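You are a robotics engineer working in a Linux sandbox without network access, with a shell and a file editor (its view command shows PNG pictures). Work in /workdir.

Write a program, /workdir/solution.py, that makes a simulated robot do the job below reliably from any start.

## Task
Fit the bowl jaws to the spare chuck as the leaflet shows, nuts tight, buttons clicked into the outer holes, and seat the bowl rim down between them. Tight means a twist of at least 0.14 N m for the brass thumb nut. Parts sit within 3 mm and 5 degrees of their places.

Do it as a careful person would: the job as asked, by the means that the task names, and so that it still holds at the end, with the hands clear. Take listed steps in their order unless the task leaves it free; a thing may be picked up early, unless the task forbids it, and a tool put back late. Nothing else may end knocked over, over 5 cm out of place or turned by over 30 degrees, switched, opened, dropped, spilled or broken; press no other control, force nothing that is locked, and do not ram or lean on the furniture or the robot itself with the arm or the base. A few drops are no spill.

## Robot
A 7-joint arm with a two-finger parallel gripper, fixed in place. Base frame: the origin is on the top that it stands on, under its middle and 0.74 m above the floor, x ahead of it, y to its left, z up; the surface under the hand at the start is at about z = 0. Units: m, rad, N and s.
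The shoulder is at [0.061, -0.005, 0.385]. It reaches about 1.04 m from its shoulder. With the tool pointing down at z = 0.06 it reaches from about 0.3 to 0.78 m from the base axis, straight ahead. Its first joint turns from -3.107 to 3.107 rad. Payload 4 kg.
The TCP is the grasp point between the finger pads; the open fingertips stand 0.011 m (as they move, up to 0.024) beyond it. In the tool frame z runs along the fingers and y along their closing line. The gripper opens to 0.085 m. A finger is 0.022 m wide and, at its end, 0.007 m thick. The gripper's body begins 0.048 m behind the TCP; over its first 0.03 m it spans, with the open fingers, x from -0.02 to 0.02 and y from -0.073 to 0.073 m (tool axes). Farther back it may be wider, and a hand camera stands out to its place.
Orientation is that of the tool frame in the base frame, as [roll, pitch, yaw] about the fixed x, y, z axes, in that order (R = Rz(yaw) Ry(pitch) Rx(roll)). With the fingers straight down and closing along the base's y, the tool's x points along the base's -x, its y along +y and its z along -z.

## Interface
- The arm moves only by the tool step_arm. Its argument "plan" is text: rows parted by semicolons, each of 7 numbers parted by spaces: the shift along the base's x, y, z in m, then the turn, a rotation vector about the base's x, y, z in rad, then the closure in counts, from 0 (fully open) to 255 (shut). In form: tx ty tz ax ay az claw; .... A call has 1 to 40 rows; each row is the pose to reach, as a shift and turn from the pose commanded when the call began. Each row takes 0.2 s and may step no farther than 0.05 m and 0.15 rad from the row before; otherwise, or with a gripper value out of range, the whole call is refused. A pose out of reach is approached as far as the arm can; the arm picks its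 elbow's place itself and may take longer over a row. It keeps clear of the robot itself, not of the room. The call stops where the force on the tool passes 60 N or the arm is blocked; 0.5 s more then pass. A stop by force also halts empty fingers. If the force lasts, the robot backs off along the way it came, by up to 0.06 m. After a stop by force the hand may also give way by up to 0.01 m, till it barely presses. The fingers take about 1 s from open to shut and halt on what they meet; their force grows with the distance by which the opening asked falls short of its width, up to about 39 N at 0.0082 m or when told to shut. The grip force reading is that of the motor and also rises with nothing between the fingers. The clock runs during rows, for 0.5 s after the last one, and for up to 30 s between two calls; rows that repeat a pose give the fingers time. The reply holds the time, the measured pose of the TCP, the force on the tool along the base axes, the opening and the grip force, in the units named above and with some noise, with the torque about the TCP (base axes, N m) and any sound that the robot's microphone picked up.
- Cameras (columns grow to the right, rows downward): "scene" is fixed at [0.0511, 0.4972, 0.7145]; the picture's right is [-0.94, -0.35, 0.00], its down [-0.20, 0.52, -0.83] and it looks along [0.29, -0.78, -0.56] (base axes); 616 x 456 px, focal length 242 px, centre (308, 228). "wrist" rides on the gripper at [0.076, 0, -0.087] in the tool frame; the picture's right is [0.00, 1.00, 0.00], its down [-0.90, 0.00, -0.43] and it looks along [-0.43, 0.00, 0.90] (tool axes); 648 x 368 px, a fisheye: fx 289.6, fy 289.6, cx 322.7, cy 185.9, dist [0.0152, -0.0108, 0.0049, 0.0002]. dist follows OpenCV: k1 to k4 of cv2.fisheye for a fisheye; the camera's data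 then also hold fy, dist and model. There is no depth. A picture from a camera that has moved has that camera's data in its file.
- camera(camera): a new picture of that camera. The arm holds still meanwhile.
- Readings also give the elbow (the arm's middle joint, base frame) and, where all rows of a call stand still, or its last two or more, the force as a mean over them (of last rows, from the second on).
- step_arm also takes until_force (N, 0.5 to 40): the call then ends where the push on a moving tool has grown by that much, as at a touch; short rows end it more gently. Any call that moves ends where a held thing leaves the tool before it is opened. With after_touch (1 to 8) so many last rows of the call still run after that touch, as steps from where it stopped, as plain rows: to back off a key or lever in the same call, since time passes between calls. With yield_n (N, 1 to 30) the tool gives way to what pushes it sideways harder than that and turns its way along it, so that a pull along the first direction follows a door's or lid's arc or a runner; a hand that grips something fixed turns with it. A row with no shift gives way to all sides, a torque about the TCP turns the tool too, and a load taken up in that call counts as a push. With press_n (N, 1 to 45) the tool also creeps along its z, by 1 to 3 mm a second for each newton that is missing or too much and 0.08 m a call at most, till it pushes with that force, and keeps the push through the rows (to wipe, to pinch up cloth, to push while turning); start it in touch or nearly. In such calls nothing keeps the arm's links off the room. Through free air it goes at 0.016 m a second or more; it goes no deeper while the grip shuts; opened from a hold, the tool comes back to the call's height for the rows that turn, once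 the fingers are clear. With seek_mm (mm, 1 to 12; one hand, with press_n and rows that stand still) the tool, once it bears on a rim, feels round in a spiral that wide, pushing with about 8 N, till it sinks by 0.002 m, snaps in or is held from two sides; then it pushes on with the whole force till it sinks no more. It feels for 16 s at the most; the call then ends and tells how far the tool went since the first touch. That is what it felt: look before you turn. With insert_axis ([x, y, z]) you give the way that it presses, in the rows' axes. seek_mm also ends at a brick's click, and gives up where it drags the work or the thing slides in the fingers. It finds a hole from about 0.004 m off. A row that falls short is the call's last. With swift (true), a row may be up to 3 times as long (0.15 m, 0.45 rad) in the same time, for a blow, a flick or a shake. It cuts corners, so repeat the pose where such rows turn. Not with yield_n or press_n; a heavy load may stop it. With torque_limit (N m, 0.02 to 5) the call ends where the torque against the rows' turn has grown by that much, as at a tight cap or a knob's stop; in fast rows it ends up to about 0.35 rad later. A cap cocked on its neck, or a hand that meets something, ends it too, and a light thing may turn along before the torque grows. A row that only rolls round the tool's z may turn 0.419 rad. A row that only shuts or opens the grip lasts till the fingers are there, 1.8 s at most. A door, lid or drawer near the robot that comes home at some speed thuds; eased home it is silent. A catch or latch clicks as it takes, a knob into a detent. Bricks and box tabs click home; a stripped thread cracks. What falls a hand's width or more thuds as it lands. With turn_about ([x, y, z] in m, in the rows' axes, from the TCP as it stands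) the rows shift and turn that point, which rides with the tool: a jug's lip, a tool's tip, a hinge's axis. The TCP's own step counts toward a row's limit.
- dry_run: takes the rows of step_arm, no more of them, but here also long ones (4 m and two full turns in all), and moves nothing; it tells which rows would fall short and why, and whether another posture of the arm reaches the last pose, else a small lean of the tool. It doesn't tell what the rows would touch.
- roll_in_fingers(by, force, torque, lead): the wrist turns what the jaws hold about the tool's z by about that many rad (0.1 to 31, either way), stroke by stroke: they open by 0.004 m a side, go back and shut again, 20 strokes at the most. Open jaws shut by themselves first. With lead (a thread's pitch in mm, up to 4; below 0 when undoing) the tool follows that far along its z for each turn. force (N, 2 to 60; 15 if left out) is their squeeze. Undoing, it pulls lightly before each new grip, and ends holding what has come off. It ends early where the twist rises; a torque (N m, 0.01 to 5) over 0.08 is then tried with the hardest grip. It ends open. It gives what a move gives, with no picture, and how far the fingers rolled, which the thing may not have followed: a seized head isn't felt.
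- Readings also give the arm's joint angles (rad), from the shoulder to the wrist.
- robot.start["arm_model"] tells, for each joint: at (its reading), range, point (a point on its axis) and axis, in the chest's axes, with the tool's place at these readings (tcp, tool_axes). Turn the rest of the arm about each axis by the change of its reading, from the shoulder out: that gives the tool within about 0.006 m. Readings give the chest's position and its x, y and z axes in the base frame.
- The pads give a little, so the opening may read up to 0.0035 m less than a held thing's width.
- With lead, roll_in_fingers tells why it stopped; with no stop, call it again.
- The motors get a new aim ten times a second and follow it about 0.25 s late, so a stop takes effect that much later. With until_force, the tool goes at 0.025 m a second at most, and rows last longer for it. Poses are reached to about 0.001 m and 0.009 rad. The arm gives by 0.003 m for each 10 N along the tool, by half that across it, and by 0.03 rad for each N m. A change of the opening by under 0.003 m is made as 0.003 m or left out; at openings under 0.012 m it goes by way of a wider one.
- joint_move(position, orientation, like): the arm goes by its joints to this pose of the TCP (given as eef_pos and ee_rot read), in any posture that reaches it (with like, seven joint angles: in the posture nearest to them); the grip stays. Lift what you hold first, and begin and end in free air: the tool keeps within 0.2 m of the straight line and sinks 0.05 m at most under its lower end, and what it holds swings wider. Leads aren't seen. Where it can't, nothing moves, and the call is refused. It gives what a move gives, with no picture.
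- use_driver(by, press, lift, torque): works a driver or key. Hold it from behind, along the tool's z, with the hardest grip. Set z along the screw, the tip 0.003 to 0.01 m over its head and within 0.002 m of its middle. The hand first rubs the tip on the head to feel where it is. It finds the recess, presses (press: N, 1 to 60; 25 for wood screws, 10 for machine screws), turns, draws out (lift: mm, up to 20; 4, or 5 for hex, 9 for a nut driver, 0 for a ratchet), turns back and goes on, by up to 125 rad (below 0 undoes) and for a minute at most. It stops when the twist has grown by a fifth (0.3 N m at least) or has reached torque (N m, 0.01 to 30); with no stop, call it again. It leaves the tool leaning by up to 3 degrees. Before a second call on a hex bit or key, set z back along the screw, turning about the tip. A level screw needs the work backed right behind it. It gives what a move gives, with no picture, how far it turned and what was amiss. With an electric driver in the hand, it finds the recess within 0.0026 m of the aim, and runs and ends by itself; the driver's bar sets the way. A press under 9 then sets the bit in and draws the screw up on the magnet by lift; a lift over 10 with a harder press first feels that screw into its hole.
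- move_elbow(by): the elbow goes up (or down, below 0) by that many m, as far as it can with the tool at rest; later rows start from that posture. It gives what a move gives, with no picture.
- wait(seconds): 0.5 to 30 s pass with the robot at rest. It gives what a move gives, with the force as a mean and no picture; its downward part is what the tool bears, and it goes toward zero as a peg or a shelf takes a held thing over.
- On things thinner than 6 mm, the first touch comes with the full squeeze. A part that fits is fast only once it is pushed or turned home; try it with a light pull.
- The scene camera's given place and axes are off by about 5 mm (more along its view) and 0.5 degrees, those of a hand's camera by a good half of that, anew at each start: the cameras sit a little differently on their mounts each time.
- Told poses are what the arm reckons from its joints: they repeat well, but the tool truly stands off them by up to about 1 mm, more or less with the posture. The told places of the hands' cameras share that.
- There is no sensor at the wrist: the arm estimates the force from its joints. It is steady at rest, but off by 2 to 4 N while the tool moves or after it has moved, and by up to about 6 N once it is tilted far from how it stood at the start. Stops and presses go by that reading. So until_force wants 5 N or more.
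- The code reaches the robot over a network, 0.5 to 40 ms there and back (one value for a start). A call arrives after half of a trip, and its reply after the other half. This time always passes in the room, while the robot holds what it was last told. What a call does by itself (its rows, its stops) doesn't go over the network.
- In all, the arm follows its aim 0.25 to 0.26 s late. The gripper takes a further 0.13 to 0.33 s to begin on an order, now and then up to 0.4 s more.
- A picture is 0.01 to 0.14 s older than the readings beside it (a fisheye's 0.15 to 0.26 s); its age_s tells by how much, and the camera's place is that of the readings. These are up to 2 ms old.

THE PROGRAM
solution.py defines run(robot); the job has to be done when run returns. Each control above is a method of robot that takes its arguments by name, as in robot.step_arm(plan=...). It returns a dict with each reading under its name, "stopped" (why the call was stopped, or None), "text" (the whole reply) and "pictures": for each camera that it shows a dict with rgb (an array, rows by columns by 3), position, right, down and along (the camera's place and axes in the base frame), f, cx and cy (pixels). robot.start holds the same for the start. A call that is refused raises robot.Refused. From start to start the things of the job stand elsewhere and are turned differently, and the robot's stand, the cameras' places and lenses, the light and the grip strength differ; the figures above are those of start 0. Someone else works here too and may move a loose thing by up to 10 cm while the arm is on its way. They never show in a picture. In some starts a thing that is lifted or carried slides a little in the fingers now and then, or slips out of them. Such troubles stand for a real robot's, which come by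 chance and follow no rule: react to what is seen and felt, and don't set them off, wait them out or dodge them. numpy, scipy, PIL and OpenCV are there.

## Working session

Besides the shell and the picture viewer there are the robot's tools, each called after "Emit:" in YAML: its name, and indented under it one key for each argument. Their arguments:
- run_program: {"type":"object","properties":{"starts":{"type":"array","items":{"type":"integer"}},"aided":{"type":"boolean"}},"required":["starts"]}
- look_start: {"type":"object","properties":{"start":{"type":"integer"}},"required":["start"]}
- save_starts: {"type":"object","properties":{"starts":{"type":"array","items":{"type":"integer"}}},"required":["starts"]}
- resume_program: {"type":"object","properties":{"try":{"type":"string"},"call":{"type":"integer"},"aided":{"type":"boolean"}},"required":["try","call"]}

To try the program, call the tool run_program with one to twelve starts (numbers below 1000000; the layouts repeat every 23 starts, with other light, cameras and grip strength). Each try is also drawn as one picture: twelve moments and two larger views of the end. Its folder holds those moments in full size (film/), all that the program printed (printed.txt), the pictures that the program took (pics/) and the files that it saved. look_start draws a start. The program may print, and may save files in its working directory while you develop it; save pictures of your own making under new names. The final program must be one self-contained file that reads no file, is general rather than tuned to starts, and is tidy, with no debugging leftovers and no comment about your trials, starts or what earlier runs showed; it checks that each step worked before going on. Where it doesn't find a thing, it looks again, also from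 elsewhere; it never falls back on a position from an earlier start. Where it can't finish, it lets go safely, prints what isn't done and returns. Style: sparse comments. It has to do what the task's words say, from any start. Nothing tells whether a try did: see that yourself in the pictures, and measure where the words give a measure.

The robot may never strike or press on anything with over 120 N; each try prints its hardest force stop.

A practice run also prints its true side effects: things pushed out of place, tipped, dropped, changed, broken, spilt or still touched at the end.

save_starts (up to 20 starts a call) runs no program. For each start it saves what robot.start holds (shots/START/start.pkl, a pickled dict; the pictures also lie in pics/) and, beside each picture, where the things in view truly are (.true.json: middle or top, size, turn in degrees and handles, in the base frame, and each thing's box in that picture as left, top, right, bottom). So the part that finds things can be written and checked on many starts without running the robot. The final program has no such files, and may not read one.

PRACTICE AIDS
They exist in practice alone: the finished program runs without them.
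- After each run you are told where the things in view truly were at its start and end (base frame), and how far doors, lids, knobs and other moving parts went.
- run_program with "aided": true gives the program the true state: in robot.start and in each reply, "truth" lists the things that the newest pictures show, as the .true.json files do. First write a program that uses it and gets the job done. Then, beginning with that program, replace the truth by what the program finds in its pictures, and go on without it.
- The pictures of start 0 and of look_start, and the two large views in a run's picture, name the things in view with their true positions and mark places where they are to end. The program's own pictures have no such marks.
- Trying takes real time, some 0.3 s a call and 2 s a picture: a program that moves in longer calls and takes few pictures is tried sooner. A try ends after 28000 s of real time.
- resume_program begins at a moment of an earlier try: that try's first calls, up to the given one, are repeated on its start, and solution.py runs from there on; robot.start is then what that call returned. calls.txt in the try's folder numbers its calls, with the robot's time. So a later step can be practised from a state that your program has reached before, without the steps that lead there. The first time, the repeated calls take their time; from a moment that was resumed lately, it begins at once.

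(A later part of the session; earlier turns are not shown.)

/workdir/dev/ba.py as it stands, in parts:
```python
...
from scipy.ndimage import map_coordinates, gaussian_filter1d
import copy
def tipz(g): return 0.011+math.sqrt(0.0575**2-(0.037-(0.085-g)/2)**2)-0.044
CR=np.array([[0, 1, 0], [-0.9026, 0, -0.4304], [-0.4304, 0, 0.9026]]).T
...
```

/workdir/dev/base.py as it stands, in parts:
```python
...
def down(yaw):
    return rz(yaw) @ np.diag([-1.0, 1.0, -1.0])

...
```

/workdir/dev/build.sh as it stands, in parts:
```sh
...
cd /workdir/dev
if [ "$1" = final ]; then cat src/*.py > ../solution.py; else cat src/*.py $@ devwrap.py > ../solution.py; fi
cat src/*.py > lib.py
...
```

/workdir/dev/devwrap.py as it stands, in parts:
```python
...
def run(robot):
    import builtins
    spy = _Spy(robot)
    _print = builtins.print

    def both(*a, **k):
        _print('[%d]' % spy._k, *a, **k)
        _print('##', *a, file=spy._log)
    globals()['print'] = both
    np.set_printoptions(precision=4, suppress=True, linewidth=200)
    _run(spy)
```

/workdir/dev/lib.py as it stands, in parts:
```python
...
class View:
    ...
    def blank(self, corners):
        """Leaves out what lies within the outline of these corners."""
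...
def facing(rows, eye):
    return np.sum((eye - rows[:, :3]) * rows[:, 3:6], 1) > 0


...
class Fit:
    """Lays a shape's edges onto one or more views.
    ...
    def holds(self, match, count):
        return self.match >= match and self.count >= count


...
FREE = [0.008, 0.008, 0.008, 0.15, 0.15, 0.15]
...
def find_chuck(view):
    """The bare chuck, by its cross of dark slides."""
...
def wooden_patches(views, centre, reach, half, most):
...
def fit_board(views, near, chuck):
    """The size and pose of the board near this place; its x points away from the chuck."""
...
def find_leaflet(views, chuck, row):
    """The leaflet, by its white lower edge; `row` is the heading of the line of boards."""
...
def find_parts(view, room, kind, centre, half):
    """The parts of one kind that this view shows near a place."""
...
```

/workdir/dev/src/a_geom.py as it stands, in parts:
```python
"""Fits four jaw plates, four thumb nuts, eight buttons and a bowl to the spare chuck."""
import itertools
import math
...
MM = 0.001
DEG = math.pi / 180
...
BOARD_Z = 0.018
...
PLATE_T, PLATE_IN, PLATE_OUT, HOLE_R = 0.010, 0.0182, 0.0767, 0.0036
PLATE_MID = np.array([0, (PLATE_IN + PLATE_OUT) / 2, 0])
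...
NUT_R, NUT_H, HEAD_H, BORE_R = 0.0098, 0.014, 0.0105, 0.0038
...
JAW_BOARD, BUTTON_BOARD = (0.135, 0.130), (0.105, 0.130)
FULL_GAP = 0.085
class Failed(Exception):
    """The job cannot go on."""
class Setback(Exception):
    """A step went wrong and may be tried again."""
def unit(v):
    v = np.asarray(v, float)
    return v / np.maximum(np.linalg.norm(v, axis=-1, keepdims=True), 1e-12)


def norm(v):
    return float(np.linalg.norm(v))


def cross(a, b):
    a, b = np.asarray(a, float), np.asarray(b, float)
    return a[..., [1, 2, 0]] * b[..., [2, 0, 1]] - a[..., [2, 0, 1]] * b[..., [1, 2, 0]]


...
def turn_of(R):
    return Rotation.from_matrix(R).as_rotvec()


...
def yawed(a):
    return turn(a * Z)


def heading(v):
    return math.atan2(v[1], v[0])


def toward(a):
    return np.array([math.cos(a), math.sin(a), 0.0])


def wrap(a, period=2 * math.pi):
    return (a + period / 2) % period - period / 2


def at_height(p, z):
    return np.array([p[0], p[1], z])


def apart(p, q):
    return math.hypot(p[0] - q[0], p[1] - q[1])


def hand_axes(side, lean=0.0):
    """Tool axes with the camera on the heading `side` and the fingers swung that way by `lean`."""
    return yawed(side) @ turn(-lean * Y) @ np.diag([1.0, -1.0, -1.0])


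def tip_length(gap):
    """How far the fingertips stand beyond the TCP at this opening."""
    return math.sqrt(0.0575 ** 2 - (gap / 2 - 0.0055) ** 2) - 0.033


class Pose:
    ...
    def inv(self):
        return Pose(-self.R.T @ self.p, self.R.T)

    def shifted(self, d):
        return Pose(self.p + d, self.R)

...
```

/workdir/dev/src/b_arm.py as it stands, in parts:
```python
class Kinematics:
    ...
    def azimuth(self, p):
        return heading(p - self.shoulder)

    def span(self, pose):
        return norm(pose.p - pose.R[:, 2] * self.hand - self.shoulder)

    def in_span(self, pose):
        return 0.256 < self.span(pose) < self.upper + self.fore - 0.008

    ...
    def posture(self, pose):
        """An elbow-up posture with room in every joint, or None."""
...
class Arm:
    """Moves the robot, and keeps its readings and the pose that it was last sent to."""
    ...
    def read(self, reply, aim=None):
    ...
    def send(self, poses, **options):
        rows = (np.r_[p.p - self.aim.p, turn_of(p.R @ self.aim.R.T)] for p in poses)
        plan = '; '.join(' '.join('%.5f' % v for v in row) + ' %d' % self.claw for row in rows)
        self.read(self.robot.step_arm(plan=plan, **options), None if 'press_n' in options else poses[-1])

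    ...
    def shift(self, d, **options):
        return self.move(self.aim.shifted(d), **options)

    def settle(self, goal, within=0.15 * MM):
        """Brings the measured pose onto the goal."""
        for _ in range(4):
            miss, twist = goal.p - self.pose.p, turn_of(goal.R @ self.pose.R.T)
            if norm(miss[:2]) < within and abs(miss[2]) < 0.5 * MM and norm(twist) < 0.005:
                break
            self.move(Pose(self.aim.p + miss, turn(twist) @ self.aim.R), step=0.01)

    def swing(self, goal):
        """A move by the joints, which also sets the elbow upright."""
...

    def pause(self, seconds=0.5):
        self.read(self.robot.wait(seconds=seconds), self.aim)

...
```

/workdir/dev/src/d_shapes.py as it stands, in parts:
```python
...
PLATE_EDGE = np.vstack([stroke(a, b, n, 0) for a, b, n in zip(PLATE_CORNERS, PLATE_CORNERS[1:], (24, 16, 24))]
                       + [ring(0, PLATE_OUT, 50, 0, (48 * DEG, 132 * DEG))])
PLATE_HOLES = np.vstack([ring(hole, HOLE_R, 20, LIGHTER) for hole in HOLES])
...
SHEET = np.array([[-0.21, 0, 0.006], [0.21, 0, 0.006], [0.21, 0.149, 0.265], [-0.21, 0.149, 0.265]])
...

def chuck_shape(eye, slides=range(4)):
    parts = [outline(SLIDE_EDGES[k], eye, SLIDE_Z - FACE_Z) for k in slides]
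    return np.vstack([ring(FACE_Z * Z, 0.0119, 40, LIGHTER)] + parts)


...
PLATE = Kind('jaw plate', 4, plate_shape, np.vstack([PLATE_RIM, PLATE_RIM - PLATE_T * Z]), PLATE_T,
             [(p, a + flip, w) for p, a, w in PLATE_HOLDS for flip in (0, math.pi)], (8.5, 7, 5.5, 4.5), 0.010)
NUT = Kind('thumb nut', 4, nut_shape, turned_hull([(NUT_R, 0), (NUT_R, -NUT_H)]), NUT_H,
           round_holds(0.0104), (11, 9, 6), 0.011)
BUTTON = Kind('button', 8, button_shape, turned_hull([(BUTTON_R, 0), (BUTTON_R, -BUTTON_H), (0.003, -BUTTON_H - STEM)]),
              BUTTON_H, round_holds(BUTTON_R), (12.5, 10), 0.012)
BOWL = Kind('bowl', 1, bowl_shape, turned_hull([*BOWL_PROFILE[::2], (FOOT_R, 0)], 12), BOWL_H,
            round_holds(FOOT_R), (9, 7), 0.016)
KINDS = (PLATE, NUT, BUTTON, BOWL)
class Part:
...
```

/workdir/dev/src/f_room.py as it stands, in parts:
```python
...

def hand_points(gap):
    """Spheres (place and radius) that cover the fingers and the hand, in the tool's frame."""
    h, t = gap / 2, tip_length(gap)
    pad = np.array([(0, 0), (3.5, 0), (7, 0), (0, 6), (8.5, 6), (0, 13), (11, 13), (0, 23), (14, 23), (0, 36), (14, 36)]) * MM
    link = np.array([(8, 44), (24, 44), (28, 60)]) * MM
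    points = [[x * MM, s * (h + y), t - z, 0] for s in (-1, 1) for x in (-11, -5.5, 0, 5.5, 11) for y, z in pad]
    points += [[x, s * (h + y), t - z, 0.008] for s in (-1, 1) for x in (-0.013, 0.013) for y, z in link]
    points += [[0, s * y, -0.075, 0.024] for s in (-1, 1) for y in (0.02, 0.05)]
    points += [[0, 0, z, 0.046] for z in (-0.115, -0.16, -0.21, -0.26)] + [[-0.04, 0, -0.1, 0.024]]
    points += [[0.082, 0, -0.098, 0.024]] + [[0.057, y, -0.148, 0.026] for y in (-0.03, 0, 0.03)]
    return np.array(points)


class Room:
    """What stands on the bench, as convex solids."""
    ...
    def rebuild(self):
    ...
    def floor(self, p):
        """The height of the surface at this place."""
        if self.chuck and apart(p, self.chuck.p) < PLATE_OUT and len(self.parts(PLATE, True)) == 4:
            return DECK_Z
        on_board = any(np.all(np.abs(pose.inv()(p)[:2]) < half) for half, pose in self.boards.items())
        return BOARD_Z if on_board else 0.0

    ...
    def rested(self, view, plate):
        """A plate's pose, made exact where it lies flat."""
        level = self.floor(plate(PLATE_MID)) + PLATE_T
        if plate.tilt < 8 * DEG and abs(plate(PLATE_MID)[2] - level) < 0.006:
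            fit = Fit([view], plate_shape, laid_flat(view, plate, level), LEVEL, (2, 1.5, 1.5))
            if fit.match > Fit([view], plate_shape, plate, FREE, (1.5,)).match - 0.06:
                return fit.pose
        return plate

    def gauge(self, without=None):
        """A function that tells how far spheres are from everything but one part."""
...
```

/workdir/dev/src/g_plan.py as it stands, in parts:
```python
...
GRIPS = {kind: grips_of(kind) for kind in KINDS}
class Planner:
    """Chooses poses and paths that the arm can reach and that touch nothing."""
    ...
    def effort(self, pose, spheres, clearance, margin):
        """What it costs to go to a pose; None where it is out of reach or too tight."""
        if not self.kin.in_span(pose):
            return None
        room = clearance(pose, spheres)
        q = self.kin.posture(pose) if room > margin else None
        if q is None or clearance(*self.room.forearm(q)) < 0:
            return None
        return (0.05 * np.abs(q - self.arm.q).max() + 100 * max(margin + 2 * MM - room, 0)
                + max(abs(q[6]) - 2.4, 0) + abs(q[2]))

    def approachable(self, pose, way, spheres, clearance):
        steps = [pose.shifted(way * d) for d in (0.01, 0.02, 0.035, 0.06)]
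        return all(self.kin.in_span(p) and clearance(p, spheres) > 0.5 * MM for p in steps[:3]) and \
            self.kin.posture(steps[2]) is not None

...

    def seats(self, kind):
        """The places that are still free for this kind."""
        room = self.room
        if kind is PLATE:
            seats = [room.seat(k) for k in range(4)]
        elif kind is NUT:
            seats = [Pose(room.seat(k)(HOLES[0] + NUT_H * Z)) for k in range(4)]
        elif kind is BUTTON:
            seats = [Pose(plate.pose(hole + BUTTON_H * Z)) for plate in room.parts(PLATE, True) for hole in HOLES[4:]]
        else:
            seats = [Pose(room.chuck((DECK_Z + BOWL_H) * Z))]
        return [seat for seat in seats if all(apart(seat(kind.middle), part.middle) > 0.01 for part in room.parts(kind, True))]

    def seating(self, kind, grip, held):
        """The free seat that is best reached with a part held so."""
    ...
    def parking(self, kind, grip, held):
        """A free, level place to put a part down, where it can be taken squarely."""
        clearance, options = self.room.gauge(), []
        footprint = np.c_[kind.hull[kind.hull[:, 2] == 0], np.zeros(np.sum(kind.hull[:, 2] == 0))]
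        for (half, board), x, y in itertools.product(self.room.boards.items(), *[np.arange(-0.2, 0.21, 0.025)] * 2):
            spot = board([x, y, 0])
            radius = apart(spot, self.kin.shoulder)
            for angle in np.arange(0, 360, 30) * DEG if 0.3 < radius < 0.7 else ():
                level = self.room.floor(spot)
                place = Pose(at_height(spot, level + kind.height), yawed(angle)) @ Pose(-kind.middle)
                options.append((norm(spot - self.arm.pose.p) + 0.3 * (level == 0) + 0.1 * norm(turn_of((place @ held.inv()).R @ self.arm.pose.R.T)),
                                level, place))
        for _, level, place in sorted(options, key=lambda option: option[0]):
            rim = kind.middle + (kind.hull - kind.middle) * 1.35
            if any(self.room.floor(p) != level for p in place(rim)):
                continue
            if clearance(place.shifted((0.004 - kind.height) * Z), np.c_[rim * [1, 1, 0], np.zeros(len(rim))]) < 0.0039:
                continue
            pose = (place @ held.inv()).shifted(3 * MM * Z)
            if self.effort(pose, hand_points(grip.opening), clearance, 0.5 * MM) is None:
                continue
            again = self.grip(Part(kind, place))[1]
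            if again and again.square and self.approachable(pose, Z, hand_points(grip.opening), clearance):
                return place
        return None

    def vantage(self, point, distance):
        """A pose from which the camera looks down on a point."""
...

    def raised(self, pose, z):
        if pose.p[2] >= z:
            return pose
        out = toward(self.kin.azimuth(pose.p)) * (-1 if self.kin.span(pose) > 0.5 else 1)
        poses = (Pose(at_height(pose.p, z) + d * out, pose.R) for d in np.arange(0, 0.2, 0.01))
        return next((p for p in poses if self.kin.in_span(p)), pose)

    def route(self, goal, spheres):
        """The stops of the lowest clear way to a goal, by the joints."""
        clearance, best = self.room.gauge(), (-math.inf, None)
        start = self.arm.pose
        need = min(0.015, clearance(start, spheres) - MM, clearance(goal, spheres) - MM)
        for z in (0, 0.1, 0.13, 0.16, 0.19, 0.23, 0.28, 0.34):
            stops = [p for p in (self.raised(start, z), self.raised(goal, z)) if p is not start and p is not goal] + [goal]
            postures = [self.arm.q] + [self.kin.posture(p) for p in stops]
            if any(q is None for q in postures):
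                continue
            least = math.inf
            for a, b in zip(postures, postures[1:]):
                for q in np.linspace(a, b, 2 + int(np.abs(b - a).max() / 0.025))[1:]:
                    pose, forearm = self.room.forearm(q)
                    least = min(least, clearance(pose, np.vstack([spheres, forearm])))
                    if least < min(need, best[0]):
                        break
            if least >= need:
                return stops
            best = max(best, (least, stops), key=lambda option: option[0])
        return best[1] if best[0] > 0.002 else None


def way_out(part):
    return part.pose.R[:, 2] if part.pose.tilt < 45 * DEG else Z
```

```bash
cd /workdir/dev; python3 - <<'E'
s=open('src/f_room.py').read()
s=s.replace('''        level = self.floor(plate(PLATE_MID)) + PLATE_T
        if plate.tilt < 8 * DEG and abs(plate(PLATE_MID)[2] - level) < 0.006:
''','''        level = PLATE_T + (BOARD_Z if plate(PLATE_MID)[2] > PLATE_T + BOARD_Z / 2 else 0)
        if plate.tilt < 7 * DEG and abs(plate(PLATE_MID)[2] - level) < 0.006:
''')
s=s.replace("(1.5,)).match - 0.06","(1.5,)).match - 0.1")
open('src/f_room.py','w').write(s)
s=open('src/g_plan.py').read()
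a=s.index('    def approachable'); b=s.index('    def seats')
s=s[:a]+'''    def approachable(self, pose, way, spheres, clearance, margin):
        steps = [pose.shifted(way * d) for d in (0.008, 0.018, 0.035)]
        return (all(self.kin.in_span(p) and clearance(p, spheres) > margin for p in steps)
                and self.kin.posture(steps[-1]) is not None)

    def grip(self, part, margin=0.6 * MM, like=None):
        """The cost of the best grip for a loose part, and that grip. `like` is a tool pose to keep near."""
        clearance, best = self.room.gauge(part), (math.inf, None)
        for grip in GRIPS[part.kind]:
            if grip.cost > best[0]:
                break
            pose = part.pose @ grip.tool
            change = 0 if like is None else 2 * norm(turn_of(pose.R @ like.R.T))
            if grip.cost + change > best[0] or not self.kin.in_span(pose):
                continue
            wide = hand_points(grip.opening)
            cost = self.effort(pose, np.vstack([wide, hand_points(grip.width)]), clearance, margin)
            if cost is None or cost + grip.cost + change > best[0]:
                continue
            if part.kind is PLATE and grip.square and self.seating(PLATE, grip, grip.tool.inv()) is None:
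                cost += 1.0
            if self.approachable(pose, way_out(part), wide, clearance, margin):
                best = min(best, (cost + grip.cost + change, grip), key=lambda option: option[0])
        return best

'''+s[b:]
s=s.replace("100 * max(margin + 2 * MM - room, 0)","100 * max(2.5 * MM - room, 0)")
s=s.replace("self.approachable(pose, Z, hand_points(grip.opening), clearance)","self.approachable(pose, Z, hand_points(grip.opening), clearance, 0)")
s=s.replace("        footprint = np.c_[kind.hull[kind.hull[:, 2] == 0], np.zeros(np.sum(kind.hull[:, 2] == 0))]\n","")
open('src/g_plan.py','w').write(s)
s=open('src/f_room.py').read()
s=s.replace("def hand_points(gap):","@functools.lru_cache(maxsize=64)\ndef hand_points(gap):")
open('src/f_room.py','w').write(s)
s=open('src/a_geom.py').read()
s=s.replace("import itertools","import functools\nimport itertools")
open('src/a_geom.py','w').write(s)
E
cat > src/h_job.py <<'E'


class Hand:
    """Moves about the room, looks, and picks parts up and puts them down."""

    def __init__(self, robot):
        self.arm = Arm(robot)
        self.room = Room(self.arm.kin)
        self.planner = Planner(self.arm, self.room)
        self.kind = self.grip = self.held = self.held_seen = None

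    def spheres(self):
        hand = hand_points(round(self.arm.gap, 3))
        if self.held is None:
            return hand
        return np.vstack([hand, np.c_[self.held(self.kind.hull), np.zeros(len(self.kind.hull))]])

    def check(self):
        """Raises a setback if the last move lost the part or was stopped."""
        self.check_grip()
        if self.arm.stopped:
            raise Setback('a move was stopped: %s' % self.arm.stopped)

    def check_grip(self):
        if self.held is not None and self.arm.gap < self.grip.width - max(0.005, 0.2 * self.grip.width):
            self.held = None
            raise Setback('the %s slipped out of the fingers' % self.kind.name)

    def travel(self, goal):
        stops = self.planner.route(goal, self.spheres())
        if stops is None:
            raise Setback('no clear way')
        for stop in stops:
            self.arm.swing(stop)
            self.check()

    def move(self, goal, step=0.01, exact=False):
        self.arm.move(goal, step=step, rest=2)
        self.check()
        if exact:
            self.arm.settle(goal)
            self.check()

    def touch(self, d, step, force=6):
        """Moves till something is felt, and tells whether it was."""
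        free = self.arm.shift(d, step=step, until_force=force, rest=0)
        self.check_grip()
        return not free

    def look(self):
        self.arm.pause()
        return self.arm.look()

    def scan(self, view, centre, half, kinds=KINDS):
        """Notes the parts that a view shows near a place."""
        if self.room.leaflet:
            view.blank(self.room.leaflet(SHEET))
        found = []
        for kind in kinds:
            parts = find_parts(view, self.room, kind, centre, half)
            self.room.note(view, kind, parts)
            found += [part for part in parts if part in self.room.loose]
        return found

    def view_of(self, point, distance):
        pose = self.planner.vantage(point, distance)
        if pose is None:
            return None
        self.travel(pose)
        return self.look()

    def search(self, kinds, centre, enough):
        """Looks at a place and then round it till enough has been found."""
        self.arm.grip(FULL_GAP)
        out = self.arm.kin.azimuth(centre)
        spots = [(centre, 0.32)] + [(centre + 0.15 * toward(out + a * DEG), 0.24) for a in (0, 90, 270, 180)]
        for spot, distance in spots:
            view = self.view_of(at_height(spot, BOARD_Z), distance)
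            if view:
                self.scan(view, spot, distance * 0.8, kinds)
            if enough():
                return True
        return False

    def locate(self, part, grip):
        """Looks at a part from two heights. Gives it anew, or None if it has gone."""
        views, kind = [], part.kind
        for height in (0.075, 0.03):
            pose = (part.pose @ grip.tool).shifted(height * way_out(part))
            if views:
                self.move(self.planner.spanned(pose), step=0.015)
            else:
                self.travel(self.planner.spanned(pose))
            views.append(self.look())
            near = [p for p in self.scan(views[-1], part.middle, 0.13) if p.kind is kind and apart(p.middle, part.middle) < 0.012]
            if not near:
                self.room.loose = [p for p in self.room.loose if p is not part]
                return None
            part = near[0]
        fit = Fit(views, kind.shape, part.pose, FREE if kind is PLATE else [0.005] * 3 + [0.03, 0.03, 0], (3, 2, 1.5, 1.5))
        note('located', kind.name, fit.match, (fit.pose(kind.middle) - part.middle) * 1000, fit.pose(kind.middle), fit.pose.tilt / DEG, part.pose.tilt / DEG)
        if norm(fit.pose(kind.middle) - part.middle) > 1.5 * MM or part.pose.tilt > 0:
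            self.room.loose.remove(part)
            part = Part(kind, fit.pose)
            self.room.loose.append(part)
        return part

    def pick(self, kind):
        options = [(*self.planner.grip(part, -3 * MM), part) for part in self.room.parts(kind)]
        cost, grip, part = min(options, key=lambda option: option[0])
        if grip is None:
            self.room.loose.remove(part)
            raise Setback('no grip on a %s can be reached' % kind.name)
        self.arm.grip(max(grip.opening, 0.055))
        part = self.locate(part, grip)
        if part is None:
            raise Setback('a %s is not where it was' % kind.name)
        grip = self.planner.grip(part, like=self.arm.pose)[1]
        if grip is None:
            raise Setback('no grip on a %s is clear' % kind.name)
        note('grip', grip.width, grip.lean / DEG, grip.cost)
        pose, way = part.pose @ grip.tool, way_out(part)
        if norm(turn_of(pose.R @ self.arm.pose.R.T)) > 0.3:
            self.travel(pose.shifted(0.035 * way))
        self.arm.grip(grip.opening)
        self.move(pose.shifted(0.016 * way), exact=True)
        if self.touch(-0.016 * way, 0.004, 8) and norm(self.arm.pose.p - pose.p) > 2 * MM:
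            raise Setback('the fingers met something beside a %s' % kind.name)
        self.arm.settle(pose)
        held = self.arm.pose.inv() @ part.pose
        self.arm.grip(0)
        self.room.loose.remove(part)
        if abs(self.arm.gap - grip.width) > 0.004:
            raise Setback('the fingers did not take the %s' % kind.name)
        self.kind, self.grip, self.held, self.held_seen = kind, grip, held, None
        if kind is not PLATE:
            self.held.p[1] = 0
        self.feel(self.look())
        self.move(self.arm.aim.shifted(0.012 * way), step=0.004)
        self.move(self.planner.spanned(self.arm.aim.shifted(0.025 * Z)))

    def feel(self, view):
        """Measures how the part sits in the fingers."""
        kind, start = self.kind, self.held_seen or self.held
        loose = [0.008, 0.004, 0.008, 0.1, 0.15, 0.1] if kind is PLATE else [0.004, 0.001, 0.004, 0, 0.05, 0]
        fit = Fit([view], kind.shape, view.tool @ start, loose, axes=view.tool.R)
        seen = view.tool.inv() @ fit.pose
        note('feel %.2f %d' % (fit.match, fit.count), (seen(kind.middle) - start(kind.middle)) * 1000, turn_of(seen.R @ start.R.T) / DEG, self.arm.gap)
        if fit.match < 0.45:
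            raise Setback('the %s is not seen in the fingers' % kind.name)
        if kind is PLATE:
            self.held = seen
        elif self.held_seen is None:
            self.held_seen = seen
        else:
            slide, sight = seen.p - start.p, unit(start.p - self.arm.mount.p)
            if norm(cross(slide, sight)) > 0.25 * MM or abs(slide @ sight) > 1.5 * MM:
                twist = seen.R @ start.R.T
                self.held = Pose(self.held.p + slide, (twist if norm(turn_of(twist)) > 3 * DEG else np.eye(3)) @ self.held.R)
                self.held_seen = seen

    def release(self, lift=0.03):
        self.arm.grip(self.grip.opening)
        self.held = None
        self.move(self.planner.spanned(self.arm.aim.shifted(lift * Z)), step=0.008)

    def park(self):
        """Puts the held part down on a free, level place."""
        kind, place = self.kind, self.planner.parking(self.kind, self.grip, self.held)
        if place is None:
            raise Failed('there is no free place for a %s' % kind.name)
        self.travel(self.planner.spanned((place @ self.held.inv()).shifted(0.03 * Z)))
        self.feel(self.look())
        self.move((place @ self.held.inv()).shifted(0.018 * Z))
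        self.touch(-0.024 * Z, 0.003)
        self.release()
        self.room.loose.append(Part(kind, place))


class Job(Hand):
    def find_work(self):
        """Finds the chuck, trues the camera on it, and maps the bench."""
        arm, room = self.arm, self.room
        chuck = find_chuck(self.look())
        self.move(self.planner.spanned(Pose(at_height(arm.aim.p, 0.35), arm.aim.R)), step=0.03)
        ahead = arm.kin.azimuth(arm.pose.p)
        for side, lean in ((1.6, 0), (0, 0), (-1.6, 0), (0, 0.45), (1.6, 0.45), (-1.6, 0.45)):
            if chuck is None:
                self.travel(self.planner.spanned(Pose(arm.aim.p, hand_axes(ahead + side, lean))))
                chuck = find_chuck(self.look())
        if chuck is None:
            raise Failed('the chuck is not to be seen')
        ahead, views = arm.kin.azimuth(chuck.p), []
        for side, lean, height, back, aside in ((0, 0.3, 0.34, 0.03, 0), (0, 0, 0.22, 0.03, 0), (-1.8, 0, 0.155, 0.04, 0),
                                                (-0.7, 0, 0.15, 0.03, 0.06), (0.7, 0, 0.15, 0.04, -0.06),
                                                (1.8, 0, 0.155, 0.03, 0)):
            place = at_height(chuck.p, height) + yawed(ahead + side) @ [-back, aside, 0]
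            self.travel(self.planner.spanned(Pose(place, hand_axes(ahead + side, lean))))
            views.append(self.look())
            if len(views) < 3:
                chuck = find_chuck(views[-1]) or chuck
        fit = Fit(views[1:], chuck_shape, chuck, [0.01, 0.01, 0, 0, 0, 0.1], (10, 8, 6, 4, 2.5, 1.5, 1.5), mount=arm.mount)
        note('cal', fit.match, fit.pose.p)
        if fit.match < 0.75:
            raise Setback('the chuck is not seen clearly')
        arm.mount, room.chuck = fit.mount, fit.pose
        views[0].eye = views[0].tool @ arm.mount
        patches = wooden_patches(views, chuck.p, 0.38, BUTTON_BOARD, 3)
        if not patches:
            raise Setback('the boards are not to be seen')
        leaflet = find_leaflet(views, room.chuck, heading(patches[0].p - chuck.p))
        note('leaflet', leaflet.match, leaflet.count, leaflet.pose.p)
        room.leaflet = leaflet.pose if leaflet and leaflet.holds(0.35, 60) else None
        room.rebuild()
        for patch in patches:
            view = self.view_of(patch.p, 0.36) if len(room.boards) < 2 else None
            board = view and fit_board([view], patch.p, room.chuck)
            if board:
                room.boards.setdefault(*board)
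                room.rebuild()
                self.scan(view, patch.p, 0.25)
        if len(room.boards) < 2:
            raise Setback('a board is not to be seen')
        board = room.boards[JAW_BOARD]
        if len(room.parts(PLATE) + room.parts(NUT)) < 8:
            self.search((PLATE, NUT), board.p, lambda: len(room.parts(PLATE) + room.parts(NUT)) == 8)
        front = np.sign(sum(board.inv()(nut.middle)[1] for nut in room.parts(NUT)))
        room.pegs = [board([x, 0.1 * front, BOARD_Z]) for x in (-0.09, -0.03, 0.03, 0.09)]
        room.rebuild()
        note('found', [len(room.parts(k)) for k in KINDS])

    def assembly_shape(self, eye):
        """The edges of the chuck and of the plates on it, in the chuck's frame."""
        plates = [self.room.chuck.inv() @ part.pose for part in self.room.parts(PLATE, True)]
        bare = [k for k in range(4) if all(abs(wrap(heading(p.R[:, 0]) - k * math.pi / 2)) > 0.5 for p in plates)]
        rows = [chuck_shape(eye, bare)] if bare else []
        for plate in plates:
            own = deck_shape(plate.inv()(eye))
            rows.append(np.c_[plate(own[:, :3]), own[:, 3:6] @ plate.R.T, own[:, 6:9] @ plate.R.T, own[:, 9]])
        return np.vstack(rows)

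    def sight(self, view):
        """Corrects the chuck's place, and that of all on it, by a view from close by."""
        room = self.room
        view = copy.copy(view)
        view.clear = view.clear.copy()
        if self.held is not None:
            view.blank((view.tool @ self.held)(self.kind.hull))
        for part in room.fitted:
            if part.kind is not PLATE:
                view.blank(part.pose(part.kind.hull[part.kind.hull[:, 2] > -part.kind.height - MM]))
        fit = Fit([view], self.assembly_shape, room.chuck, [0.002, 0.002, 0, 0, 0, 0.01], (4, 2.5, 1.5, 1.5))
        note('sight %.2f %d' % (fit.match, fit.count), (fit.pose.p - room.chuck.p) * 1000, turn_of(fit.pose.R @ room.chuck.R.T)[2] / DEG)
        if not fit.holds(0.5, 40):
            return Pose((0, 0, 0))
        change = fit.pose @ room.chuck.inv()
        room.chuck, room.fitted = fit.pose, [Part(part.kind, change @ part.pose) for part in room.fitted]
        room.rebuild()
        return change

    def offer(self, hover):
        """Brings the held part exactly over a free seat. Gives the seat."""
        seat = self.planner.seating(self.kind, self.grip, self.held)
        if seat is None:
            raise Setback('no seat can be reached with this grip')
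        self.travel((seat @ self.held.inv()).shifted((hover + 0.022) * Z))
        for height in (hover + 0.022, hover, hover, hover):
            view = self.look()
            self.feel(view)
            seat = self.sight(view) @ seat
            goal = (seat @ self.held.inv()).shifted(hover * Z)
            note('offer', (goal.p - view.tool.p) * 1000)
            if height == hover and apart(goal.p, view.tool.p) < 0.2 * MM and norm(turn_of(goal.R @ view.tool.R.T)) < 0.01:
                break
            self.move(goal, exact=True)
        return seat

    def above(self, seat):
        """How far the held part stands above its seat."""
        return ((self.arm.pose @ self.held)(self.kind.middle) - seat(self.kind.middle))[2]

    def lower(self, seat, within, step):
        """Lowers the held part onto its seat; where it stands higher than it should, feels round for the hole."""
        self.touch(-(self.above(seat) + 0.002) * Z, step)
        note('lower', self.above(seat) * 1000, self.arm.force)
        if self.above(seat) > within:
            self.arm.send([self.arm.aim] * 3, press_n=9, seek_mm=3, insert_axis=[0, 0, -1])
            self.check_grip()
            note('seek', self.above(seat) * 1000, self.arm.stopped)
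        if self.above(seat) > within:
            raise Setback('the %s does not go onto its seat' % self.kind.name)

    def confirm(self, kind, seat, within):
        """Looks whether a part sits in its seat, and counts it if so."""
        view = self.look()
        loose = FREE if kind is PLATE else [0.002, 0.002, 0.004, 0.05, 0.05, 0] if kind is BOWL else [0.0002, 0.0002, 0.004, 0.03, 0.03, 0]
        fit = Fit([view], kind.shape, seat, loose)
        off = fit.pose(kind.middle) - seat(kind.middle)
        note('confirm', kind.name, '%.2f %d' % (fit.match, fit.count), off * 1000, fit.pose.tilt / DEG)
        if fit.match < 0.45 or norm(off) > within or fit.pose.tilt > 4 * DEG:
            return False
        if kind is PLATE:
            self.sight(view)
            seat = Fit([view], deck_shape, seat, [0.0006, 0.0006, 0, 0, 0, 0.02], (2, 1.5)).pose
        self.room.fitted.append(Part(kind, seat))
        return True

    def seat_plate(self):
        if not self.grip.square or self.planner.seating(PLATE, self.grip, self.held) is None:
            return self.park()
        seat = self.offer(0.027)
        self.lower(seat, 2 * MM, 0.002)
        self.release()
        if not self.confirm(PLATE, seat, 2 * MM):
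            raise Setback('a jaw plate is not flat on its slide')

    def fit_nut(self):
        seat = self.offer(0.017)
        self.lower(seat, 9 * MM, 0.0012)
        self.release(0.02)
        self.tighten(seat)

    def tighten(self, seat):
        arm = self.arm
        upright = hand_axes(arm.kin.azimuth(seat.p))
        for _ in range(6):
            pose = Pose(seat.p + (tip_length(2 * NUT_R) - 0.008) * Z, upright)
            self.travel(pose.shifted(0.025 * Z))
            view = self.look()
            seat = self.sight(view) @ seat
            pose = Pose(at_height(seat.p, pose.p[2]), upright)
            self.move(pose, step=0.005, exact=True)
            arm.roll(31, 0.2)
            tight = 'twist' in (arm.stopped or '')
            note('roll', arm.stopped, arm.reply.get('fingers rolled'))
            if tight:
                self.move(Pose(pose.p, arm.pose.R), exact=True)
                arm.roll(2, 0.3)
                note('roll', arm.stopped, arm.reply.get('fingers rolled'))
            self.move(arm.aim.shifted(0.025 * Z), step=0.008)
            if tight and self.confirm(NUT, seat, 1.5 * MM):
                return
        raise Failed('a thumb nut does not come tight')

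    def click_button(self):
        arm = self.arm
        seat = self.offer(0.014)
        self.lower(seat, 8.2 * MM, 0.001)
        rest = arm.force[2]
        for _ in range(22):
            if 'snap' in arm.text or arm.force[2] - rest > 40:
                break
            arm.shift(-0.001 * Z, rest=2)
            self.check_grip()
        note('pushed', self.above(seat) * 1000, 'snap' in arm.text, arm.force)
        self.release()
        if not self.confirm(BUTTON, seat, 2 * MM):
            raise Setback('a button is not home')

    def seat_bowl(self):
        seat = self.offer(0.024)
        self.touch(-(self.above(seat) + 0.002) * Z, 0.0015)
        note('bowl', self.above(seat) * 1000, self.arm.force)
        self.release(0.05)
        if not self.confirm(BOWL, seat, 2.5 * MM):
            raise Setback('the bowl is not seated')

    def recover(self):
        """Gets clear after a setback."""
        if self.held is None:
            self.arm.grip(max(self.arm.gap + 0.01, 0.03) if self.arm.claw == 255 else self.arm.gap)
        self.arm.move(self.planner.spanned(self.arm.aim.shifted(0.04 * Z)), step=0.01)

    def do(self):
        self.find_work()
        room = self.room
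        for kind, fit, board in ((PLATE, self.seat_plate, JAW_BOARD), (NUT, self.fit_nut, JAW_BOARD),
                                 (BUTTON, self.click_button, BUTTON_BOARD), (BOWL, self.seat_bowl, BUTTON_BOARD)):
            setbacks = 0
            while len(room.parts(kind, True)) < kind.count:
                try:
                    if self.held is None:
                        if not room.parts(kind) and not self.search([kind], room.boards[board].p, lambda: room.parts(kind)):
                            raise Failed('a %s is not to be found' % kind.name)
                        self.pick(kind)
                    fit()
                except Setback as why:
                    print('Setback: %s.' % why)
                    setbacks += 1
                    if setbacks > 5:
                        raise Failed(why)
                    self.recover()


def run(robot):
    job = Job(robot)
    try:
        job.do()
        print('Done.')
    except (Failed, Setback) as why:
        print('Not done: %s.' % why)
E
python3 - <<'E'
s=open('src/g_plan.py').read()
a=s.index('    def raised'); b=s.index('    def route')
s=s[:a]+'''    def spanned(self, pose):
        """This pose, drawn in or out till the arm spans it."""
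        out = toward(self.kin.azimuth(pose.p)) * (-1 if self.kin.span(pose) > 0.5 else 1)
        return next((p for p in (pose.shifted(d * out) for d in np.arange(0, 0.25, 0.005)) if self.kin.in_span(p)), pose)

    def raised(self, pose, z):
        return pose if pose.p[2] >= z else self.spanned(Pose(at_height(pose.p, z), pose.R))

'''+s[b:]
open('src/g_plan.py','w').write(s)
s=open('src/b_arm.py').read()
s=s.replace('''    def pause(self''','''    def roll(self, by, torque):
        """Screws what is between the fingers down; they end open."""
        self.read(self.robot.roll_in_fingers(by=by, lead=1.0, torque=torque))
        self.claw = round(255 * (1 - self.gap / FULL_GAP))

    def pause(self''')
open('src/b_arm.py','w').write(s)
s=open('src/d_shapes.py').read()
s=s.replace('''def chuck_shape(''','''def deck_shape(eye):
    """What stays to be seen of a plate on the chuck."""
    return np.vstack([PLATE_HOLES[40:], PLATE_EDGE[64:][~facing(PLATE_EDGE[64:], eye)]])


def chuck_shape(''')
open('src/d_shapes.py','w').write(s)
s=open('src/a_geom.py').read()
s=s.replace("import functools","import copy\nimport functools")
open('src/a_geom.py','w').write(s)
s=open('devwrap.py').read()
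s=s.replace("    globals()['print'] = both\n","""    globals()['print'] = both

    def note(*a):
        _print('##', *[round(float(x), 4) if isinstance(x, (float, np.floating)) else x.round(4) if isinstance(x, np.ndarray) else x for x in a], file=spy._log)
    globals()['note'] = note
""")
open('devwrap.py','w').write(s)
E
./build.sh; cat > notes.sh <<'E'
#!/bin/bash
# notes.sh RUN : the notes of a try with the numbers of their calls
awk '/^[0-9]+ /{n=$1} /^##/{ $1=""; print n ":" $0 }' /workdir/runs/$1*/log.txt | cut -c1-${2:-170}
E
chmod +x notes.sh
```

```text
(no output)
```

Emit:
run_program:
  starts: [1]
  aided: true

```text
start 1: the program ran to its end; ended at 868 s after 544 calls; force stops 0; side effects: bj nut2 is still touched; picture: runs/018_start1/film.png
truly, at the start (base frame, m): spare chuck middle [0.5, -0.028, 0.051], turned -39.0 degrees; jaw plate middle [0.708, -0.242, 0.023], turned 135.0 degrees; jaw plate middle [0.611, -0.146, 0.023], turned 135.0 degrees; jaw plate middle [0.619, -0.388, 0.019], turned 62.0 degrees; jaw plate middle [0.541, -0.217, 0.023], turned 135.0 degrees; turned bowl middle [0.261, 0.075, 0.046], turned 137.0 degrees; brass thumb nut middle [0.78, -0.201, 0.025], turned 135.0 degrees; rubber button middle [0.425, 0.139, 0.022], turned 137.0 degrees; rubber button middle [0.389, 0.174, 0.022], turned 137.0 degrees; brass thumb nut middle [0.738, -0.158, 0.025], turned 135.0 degrees; rubber button middle [0.353, 0.208, 0.022], turned 137.0 degrees; rubber button middle [0.316, 0.242, 0.022], turned 137.0 degrees; brass thumb nut middle [0.695, -0.116, 0.025], turned 135.0 degrees; rubber button middle [0.391, 0.103, 0.022], turned 137.0 degrees; rubber button middle [0.355, 0.137, 0.022], turned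 137.0 degrees; brass thumb nut middle [0.652, -0.074, 0.025], turned 135.0 degrees
truly, at the end (base frame, m): spare chuck middle [0.499, -0.028, 0.051], turned -38.0 degrees; jaw plate middle [0.462, 0.001, 0.085], turned 52.0 degrees; jaw plate middle [0.529, 0.009, 0.085], turned -38.0 degrees; jaw plate middle [0.47, -0.065, 0.085], turned 142.0 degrees; jaw plate middle [0.537, -0.057, 0.085], turned -128.0 degrees; turned bowl middle [0.261, 0.075, 0.046], turned 137.0 degrees; rubber button middle [0.425, 0.139, 0.022], turned 137.0 degrees; rubber button middle [0.389, 0.174, 0.022], turned 137.0 degrees; rubber button middle [0.353, 0.208, 0.022], turned 137.0 degrees; rubber button middle [0.316, 0.242, 0.022], turned 137.0 degrees; brass thumb nut middle [0.473, -0.008, 0.103], turned -79.0 degrees; rubber button middle [0.391, 0.103, 0.022], turned 137.0 degrees; rubber button middle [0.355, 0.137, 0.022], turned 137.0 degrees; brass thumb nut middle [0.52, -0.002, 0.097], turned 26.0 degrees; rubber button middle [0.318, 0.172, 0.022], turned 137.0 degrees; rubber button middle [0.282, 0.206, 0.022], turned 137.0 degrees
[309] Setback: the thumb nut does not go onto its seat.
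[434] Setback: the thumb nut does not go onto its seat.
[462] Setback: the thumb nut does not go onto its seat.
[490] Setback: the thumb nut does not go onto its seat.
[513] Setback: the thumb nut does not go onto its seat.
[544] Setback: the thumb nut does not go onto its seat.
[544] Not done: the thumb nut does not go onto its seat.
```

```bash
cd /workdir/dev; ./notes.sh 018 130 | head -135
```

```text
21: cal 0.9337 [ 0.5 -0.0281 0. ]
21: leaflet 0.9727 183 [ 0.3469 -0.1636 0. ]
40: found [4, 4, 8, 1]
47: located jaw plate 0.9852 [-0.0257 -0.2156 0.1521] [ 0.6189 -0.3884 0.0246] 14.7229 15.0284
47: grip 0.0585 0.0 0.0
59: feel 0.96 175 [0.6473 0.2345 0.6461] [ 0.5068 -0.6035 0.0582] 0.0588
64: feel 0.95 175 [-0.0434 -0.1639 0.1734] [-0.0231 -0.1161 0.0397] 0.0588
64: sight 0.88 198 [-0.0033 0.1625 0. ] 0.016
64: offer [ -0.5594 0.3284 -21.9202]
71: feel 0.97 175 [ 0.153 -0.0111 -0.2045] [ 0.1218 0.1203 -0.0249] 0.0588
71: sight 0.86 174 [-0.0473 0.0775 0. ] -0.021
71: offer [-0.9476 0.5251 0.0468]
78: feel 0.97 175 [-0.0154 -0.0002 -0.0068] [-0.0391 0.0392 -0.0397] 0.0588
78: sight 0.80 174 [-0.0432 0.0474 0. ] 0.0569
78: offer [-0.4064 -0.6024 0.2689]
85: feel 0.97 175 [-0.0658 0.001 0.0895] [ 0.0485 -0.06 0.0171] 0.0588
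85: sight 0.80 175 [-0.1206 0.0667 0. ] -0.0063
85: offer [-0.1554 0.3867 -0.4172]
91: lower 0.5386 [-0.6 0.2 2. ]
95: confirm jaw plate 0.96 206 [ 0.7359 -0.1222 0.1281] 0.33
95: sight 0.63 292 [ 0.1465 -0.1602 0. ] -0.1145
104: located jaw plate 1.0 [ 0.0005 -0.0221 0.2277] [ 0.5414 -0.217 0.0282] 0.3291 0.0
104: grip 0.0585 0.0 0.0
114: feel 1.00 174 [-0.2465 0.1091 -0.6531] [0.0621 0.0131 0.0631] 0.0588
120: feel 0.95 174 [-0.0334 0.042 0.1033] [ 0.114 -0.281 -0.0264] 0.0588
120: sight 0.97 202 [ 0.0188 -0.3608 0. ] 0.1738
120: offer [ -0.6992 -0.1145 -21.6269]
127: feel 0.96 174 [ 0.2091 -0.0157 -0.2689] [-0.1766 0.2559 0.0105] 0.0588
127: sight 0.93 209 [-0.1022 0.0292 0. ] -0.0611
127: offer [-0.7006 -0.114 -0.0433]
134: feel 0.97 174 [-0.0864 0.009 0.1135] [ 0.1584 -0.1098 0.0024] 0.0588
134: sight 0.92 213 [0.2422 0.1062 0. ] -0.0036
134: offer [-0.957 0.1028 0.1484]
141: feel 0.97 174 [ 0.0639 -0.0059 -0.0879] [-0.1429 0.103 -0.0266] 0.0588
141: sight 0.94 211 [-0.2225 -0.0083 0. ] -0.0087
141: offer [-1.1347 -0.2539 0.226 ]
147: lower 0.7962 [-1.2 0.7 1.1]
151: confirm jaw plate 0.94 203 [ 0.3071 0.2768 -0.0932] 0.2161
151: sight 0.72 326 [0.2476 0.0879 0. ] -0.0634
160: located jaw plate 0.9507 [ 0.2031 -0.0179 0.3329] [ 0.7085 -0.2418 0.0283] 0.1614 0.0
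160: grip 0.0585 0.0 0.0
171: feel 1.00 174 [-0.3895 -0.1816 0.0352] [ 0.1383 -0.0407 0.0379] 0.0588
177: feel 0.95 174 [-0.358 0.1734 0.5041] [-0.1397 -0.3803 -0.1172] 0.0588
177: sight 0.93 290 [0.2573 0.1449 0. ] 0.0062
177: offer [ -0.0774 0.2017 -21.4796]
184: feel 0.98 174 [ 0.037 -0.005 -0.0424] [ 0.0619 -0.0267 0.0233] 0.0588
184: sight 0.89 248 [0.0398 0.0257 0. ] -0.0174
184: offer [-0.6747 -0.1584 -0.5615]
191: feel 0.99 174 [-0.0215 -0.002 0.0323] [ 0.0319 -0.0308 0.0008] 0.0588
191: sight 0.91 246 [-0.0365 -0.0448 0. ] 0.0197
191: offer [-0.1761 -0.3013 -0.3818]
198: feel 0.97 174 [ 0.0034 -0.0047 -0.008 ] [-0.017 0.0033 0.0086] 0.0588
198: sight 0.86 247 [0.0217 0.0648 0. ] -0.0465
198: offer [-0.1024 -0.188 -0.1278]
204: lower -0.0955 [-0.6 -0.1 4.4]
208: confirm jaw plate 0.96 204 [-0.4476 -0.6356 0.6078] 0.1351
208: sight 0.70 369 [-0.2319 0.0403 0. ] 0.0504
217: located jaw plate 1.0 [ 0.3438 -0.3581 0.7347] [ 0.612 -0.146 0.0287] 0.2739 0.0
217: grip 0.0585 0.0 0.0
231: feel 1.00 173 [ 0.4903 0.262 -0.4933] [0.3524 0.2808 0.0567] 0.0588
237: feel 0.96 174 [ 0.1895 0.1104 -0.1098] [ 0.4082 -0.4725 0.0438] 0.0588
237: sight 0.94 290 [ 0.25 -0.1643 0. ] 0.0032
237: offer [ -0.5726 -0.9172 -22.0229]
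244: feel 0.97 174 [-0.072 -0.0033 0.048 ] [-0.136 -0.0141 0.0198] 0.0588
244: sight 0.93 282 [-0.3612 -0.5938 0. ] 0.0412
244: offer [-1.481 -0.6772 -0.348 ]
247: feel 0.92 174 [ 0.0073 -0.0025 0.0033] [ 0.0464 0.0211 -0.0184] 0.0588
247: sight 0.92 275 [ 0.1048 -0.0272 0. ] -0.002
247: offer [-0.1454 -0.0045 -0.487 ]
248: lower 0.7512 [-0.4 -0.4 1.8]
252: confirm jaw plate 0.92 204 [0.2856 0.2219 0.5689] 0.2716
252: sight 0.78 408 [-0.0437 -0.0101 0. ] -0.0288
261: located thumb nut 0.774 [-0.2939 0.8335 1.4221] [ 0.6529 -0.0728 0.0334] 1.0323 0.0
261: grip 0.0208 0.0 0.0
275: feel 0.75 65 [-1.4061 -0.0691 0.6971] [ 0. -0.0043 -0. ] 0.0207
281: feel 0.86 63 [ 1.492 -0.0416 -1.8274] [ 0. -1.8269 -0. ] 0.0207
281: sight 1.00 322 [-0.1744 0.4647 0. ] 0.0767
281: offer [ -2.0414 0.6002 -23.7771]
288: feel 0.91 65 [-0.3283 -0.0488 0.2964] [-0. 1.5582 -0. ] 0.0207
288: sight 0.99 272 [-0.1532 -0.1526 0. ] 0.0213
288: offer [-0.5848 0.3455 0.4059]
295: feel 0.95 65 [-0.5144 -0.0448 0.5135] [-0. 1.5139 0. ] 0.0207
295: sight 0.99 272 [-0.0925 -0.0302 0. ] 0.004
295: offer [-0.4791 0.1037 0.0058]
302: feel 0.94 65 [-0.4406 -0.0522 0.4045] [-0. 1.7547 0. ] 0.0207
302: sight 1.00 274 [ 0.1699 -0.1334 0. ] 0.0381
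302: offer [ 0.1356 0.2374 -0.1264]
308: lower 15.158 [-0.3 0.5 0.8]
309: seek 9.1598 stopped in row 3: it sank and bears again, or is held from two sides; the commanded pose is now the measured one
309: Setback: the thumb nut does not go onto its seat.
313: feel 0.86 65 [-0.0461 0.0534 2.3576] [-0. 2.0117 0. ] 0.0207
313: sight 1.00 324 [0.1177 0.2647 0. ] 0.113
313: offer [ -0.3838 0.7319 -19.9137]
320: feel 0.92 65 [ 0.2517 -0.0519 -0.3205] [0. 0.1783 0. ] 0.0207
320: sight 1.00 273 [-0.2112 -0.104 0. ] 0.008
320: offer [-0.9715 -0.15 -0.4372]
327: feel 0.78 65 [ 1.0035 -0.0927 -1.1143] [ 0. -0.8117 -0. ] 0.0207
327: sight 1.00 272 [ 0.1016 -0.0323 0. ] 0.0212
327: offer [-0.5715 -0.4101 0.3559]
334: feel 0.91 65 [ 0.3776 -0.0494 -0.4555] [-0. 0.1741 -0. ] 0.0207
334: sight 1.00 274 [-0.0074 -0.0484 0. ] 0.0319
334: offer [-0.7933 -0.2469 0.2558]
340: lower 8.3945 [0.8 0.8 1.5]
345: sight 1.00 301 [-0.3218 0.2645 0. ] -0.039
348: roll None 16.232
354: sight 0.99 305 [ 0.0353 -0.0271 0. ] -0.0373
360: roll None 16.232
366: sight 1.00 301 [ 0.0762 -0.3055 0. ] 0.0319
372: roll the twist at the wrist rose to the torque asked for 5.236
378: roll None 2.007
381: confirm thumb nut 0.65 89 [-0.0252 0.4476 0.847 ] 1.7027
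390: located thumb nut 0.6685 [-0.7773 -0.9887 2.7661] [ 0.6948 -0.1164 0.0348] 0.9453 0.0
390: grip 0.0208 0.0 0.0
404: feel 0.87 67 [-1.9983 0.0038 2.0713] [0. 0.4979 0. ] 0.0207
410: feel 0.98 65 [ 0.5476 -0.1251 -0.7825] [-0. 1.6511 -0. ] 0.0207
410: sight 1.00 439 [-0.0212 0.3193 0. ] -0.0538
410: offer [ -0.3171 0.7588 -21.5562]
417: feel 0.82 66 [ 1.0547 -0.2251 -1.2761] [0. 0.3337 0. ] 0.0207
417: sight 0.99 400 [-0.0023 0.1114 0. ] -0.0049
417: offer [-1.4414 0.0311 -0.8933]
424: feel 0.85 65 [ 0.2736 0.0185 -0.3781] [-0. 0.2969 -0. ] 0.0207
424: sight 0.99 399 [0.1618 0.1058 0. ] 0.0021
424: offer [-0.8084 -0.4749 0.786 ]
431: feel 0.89 66 [ 0.0528 0.0062 -0.0814] [ 0. -0.2613 -0. ] 0.0207
431: sight 1.00 402 [ 0.0871 -0.3481 0. ] 0.0115
431: offer [-0.556 -0.1563 -0.1476]
433: lower 15.8391 [-0.2 0.1 0.8]
434: seek 10.0412 stopped in row 3: it sank and bears again, or is held from two sides; the commanded pose is now the measured one
434: Setback: the thumb nut does not go onto its seat.
438: feel 0.89 66 [-0.1917 0.1765 1.7944] [-0. 0.9408 -0. ] 0.0207
438: sight 1.00 430 [-0.0408 0.1643 0. ] 0.0103
438: offer [ -0.5074 -0.1114 -20.1936]
445: feel 0.85 65 [ 0.8848 -0.062 -0.9131] [ 0. -1.7382 -0. ] 0.0207
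445: sight 1.00 405 [-0.1147 -0.0008 0. ] 0.0036
445: offer [-0.4053 -0.1208 -0.5697]
```

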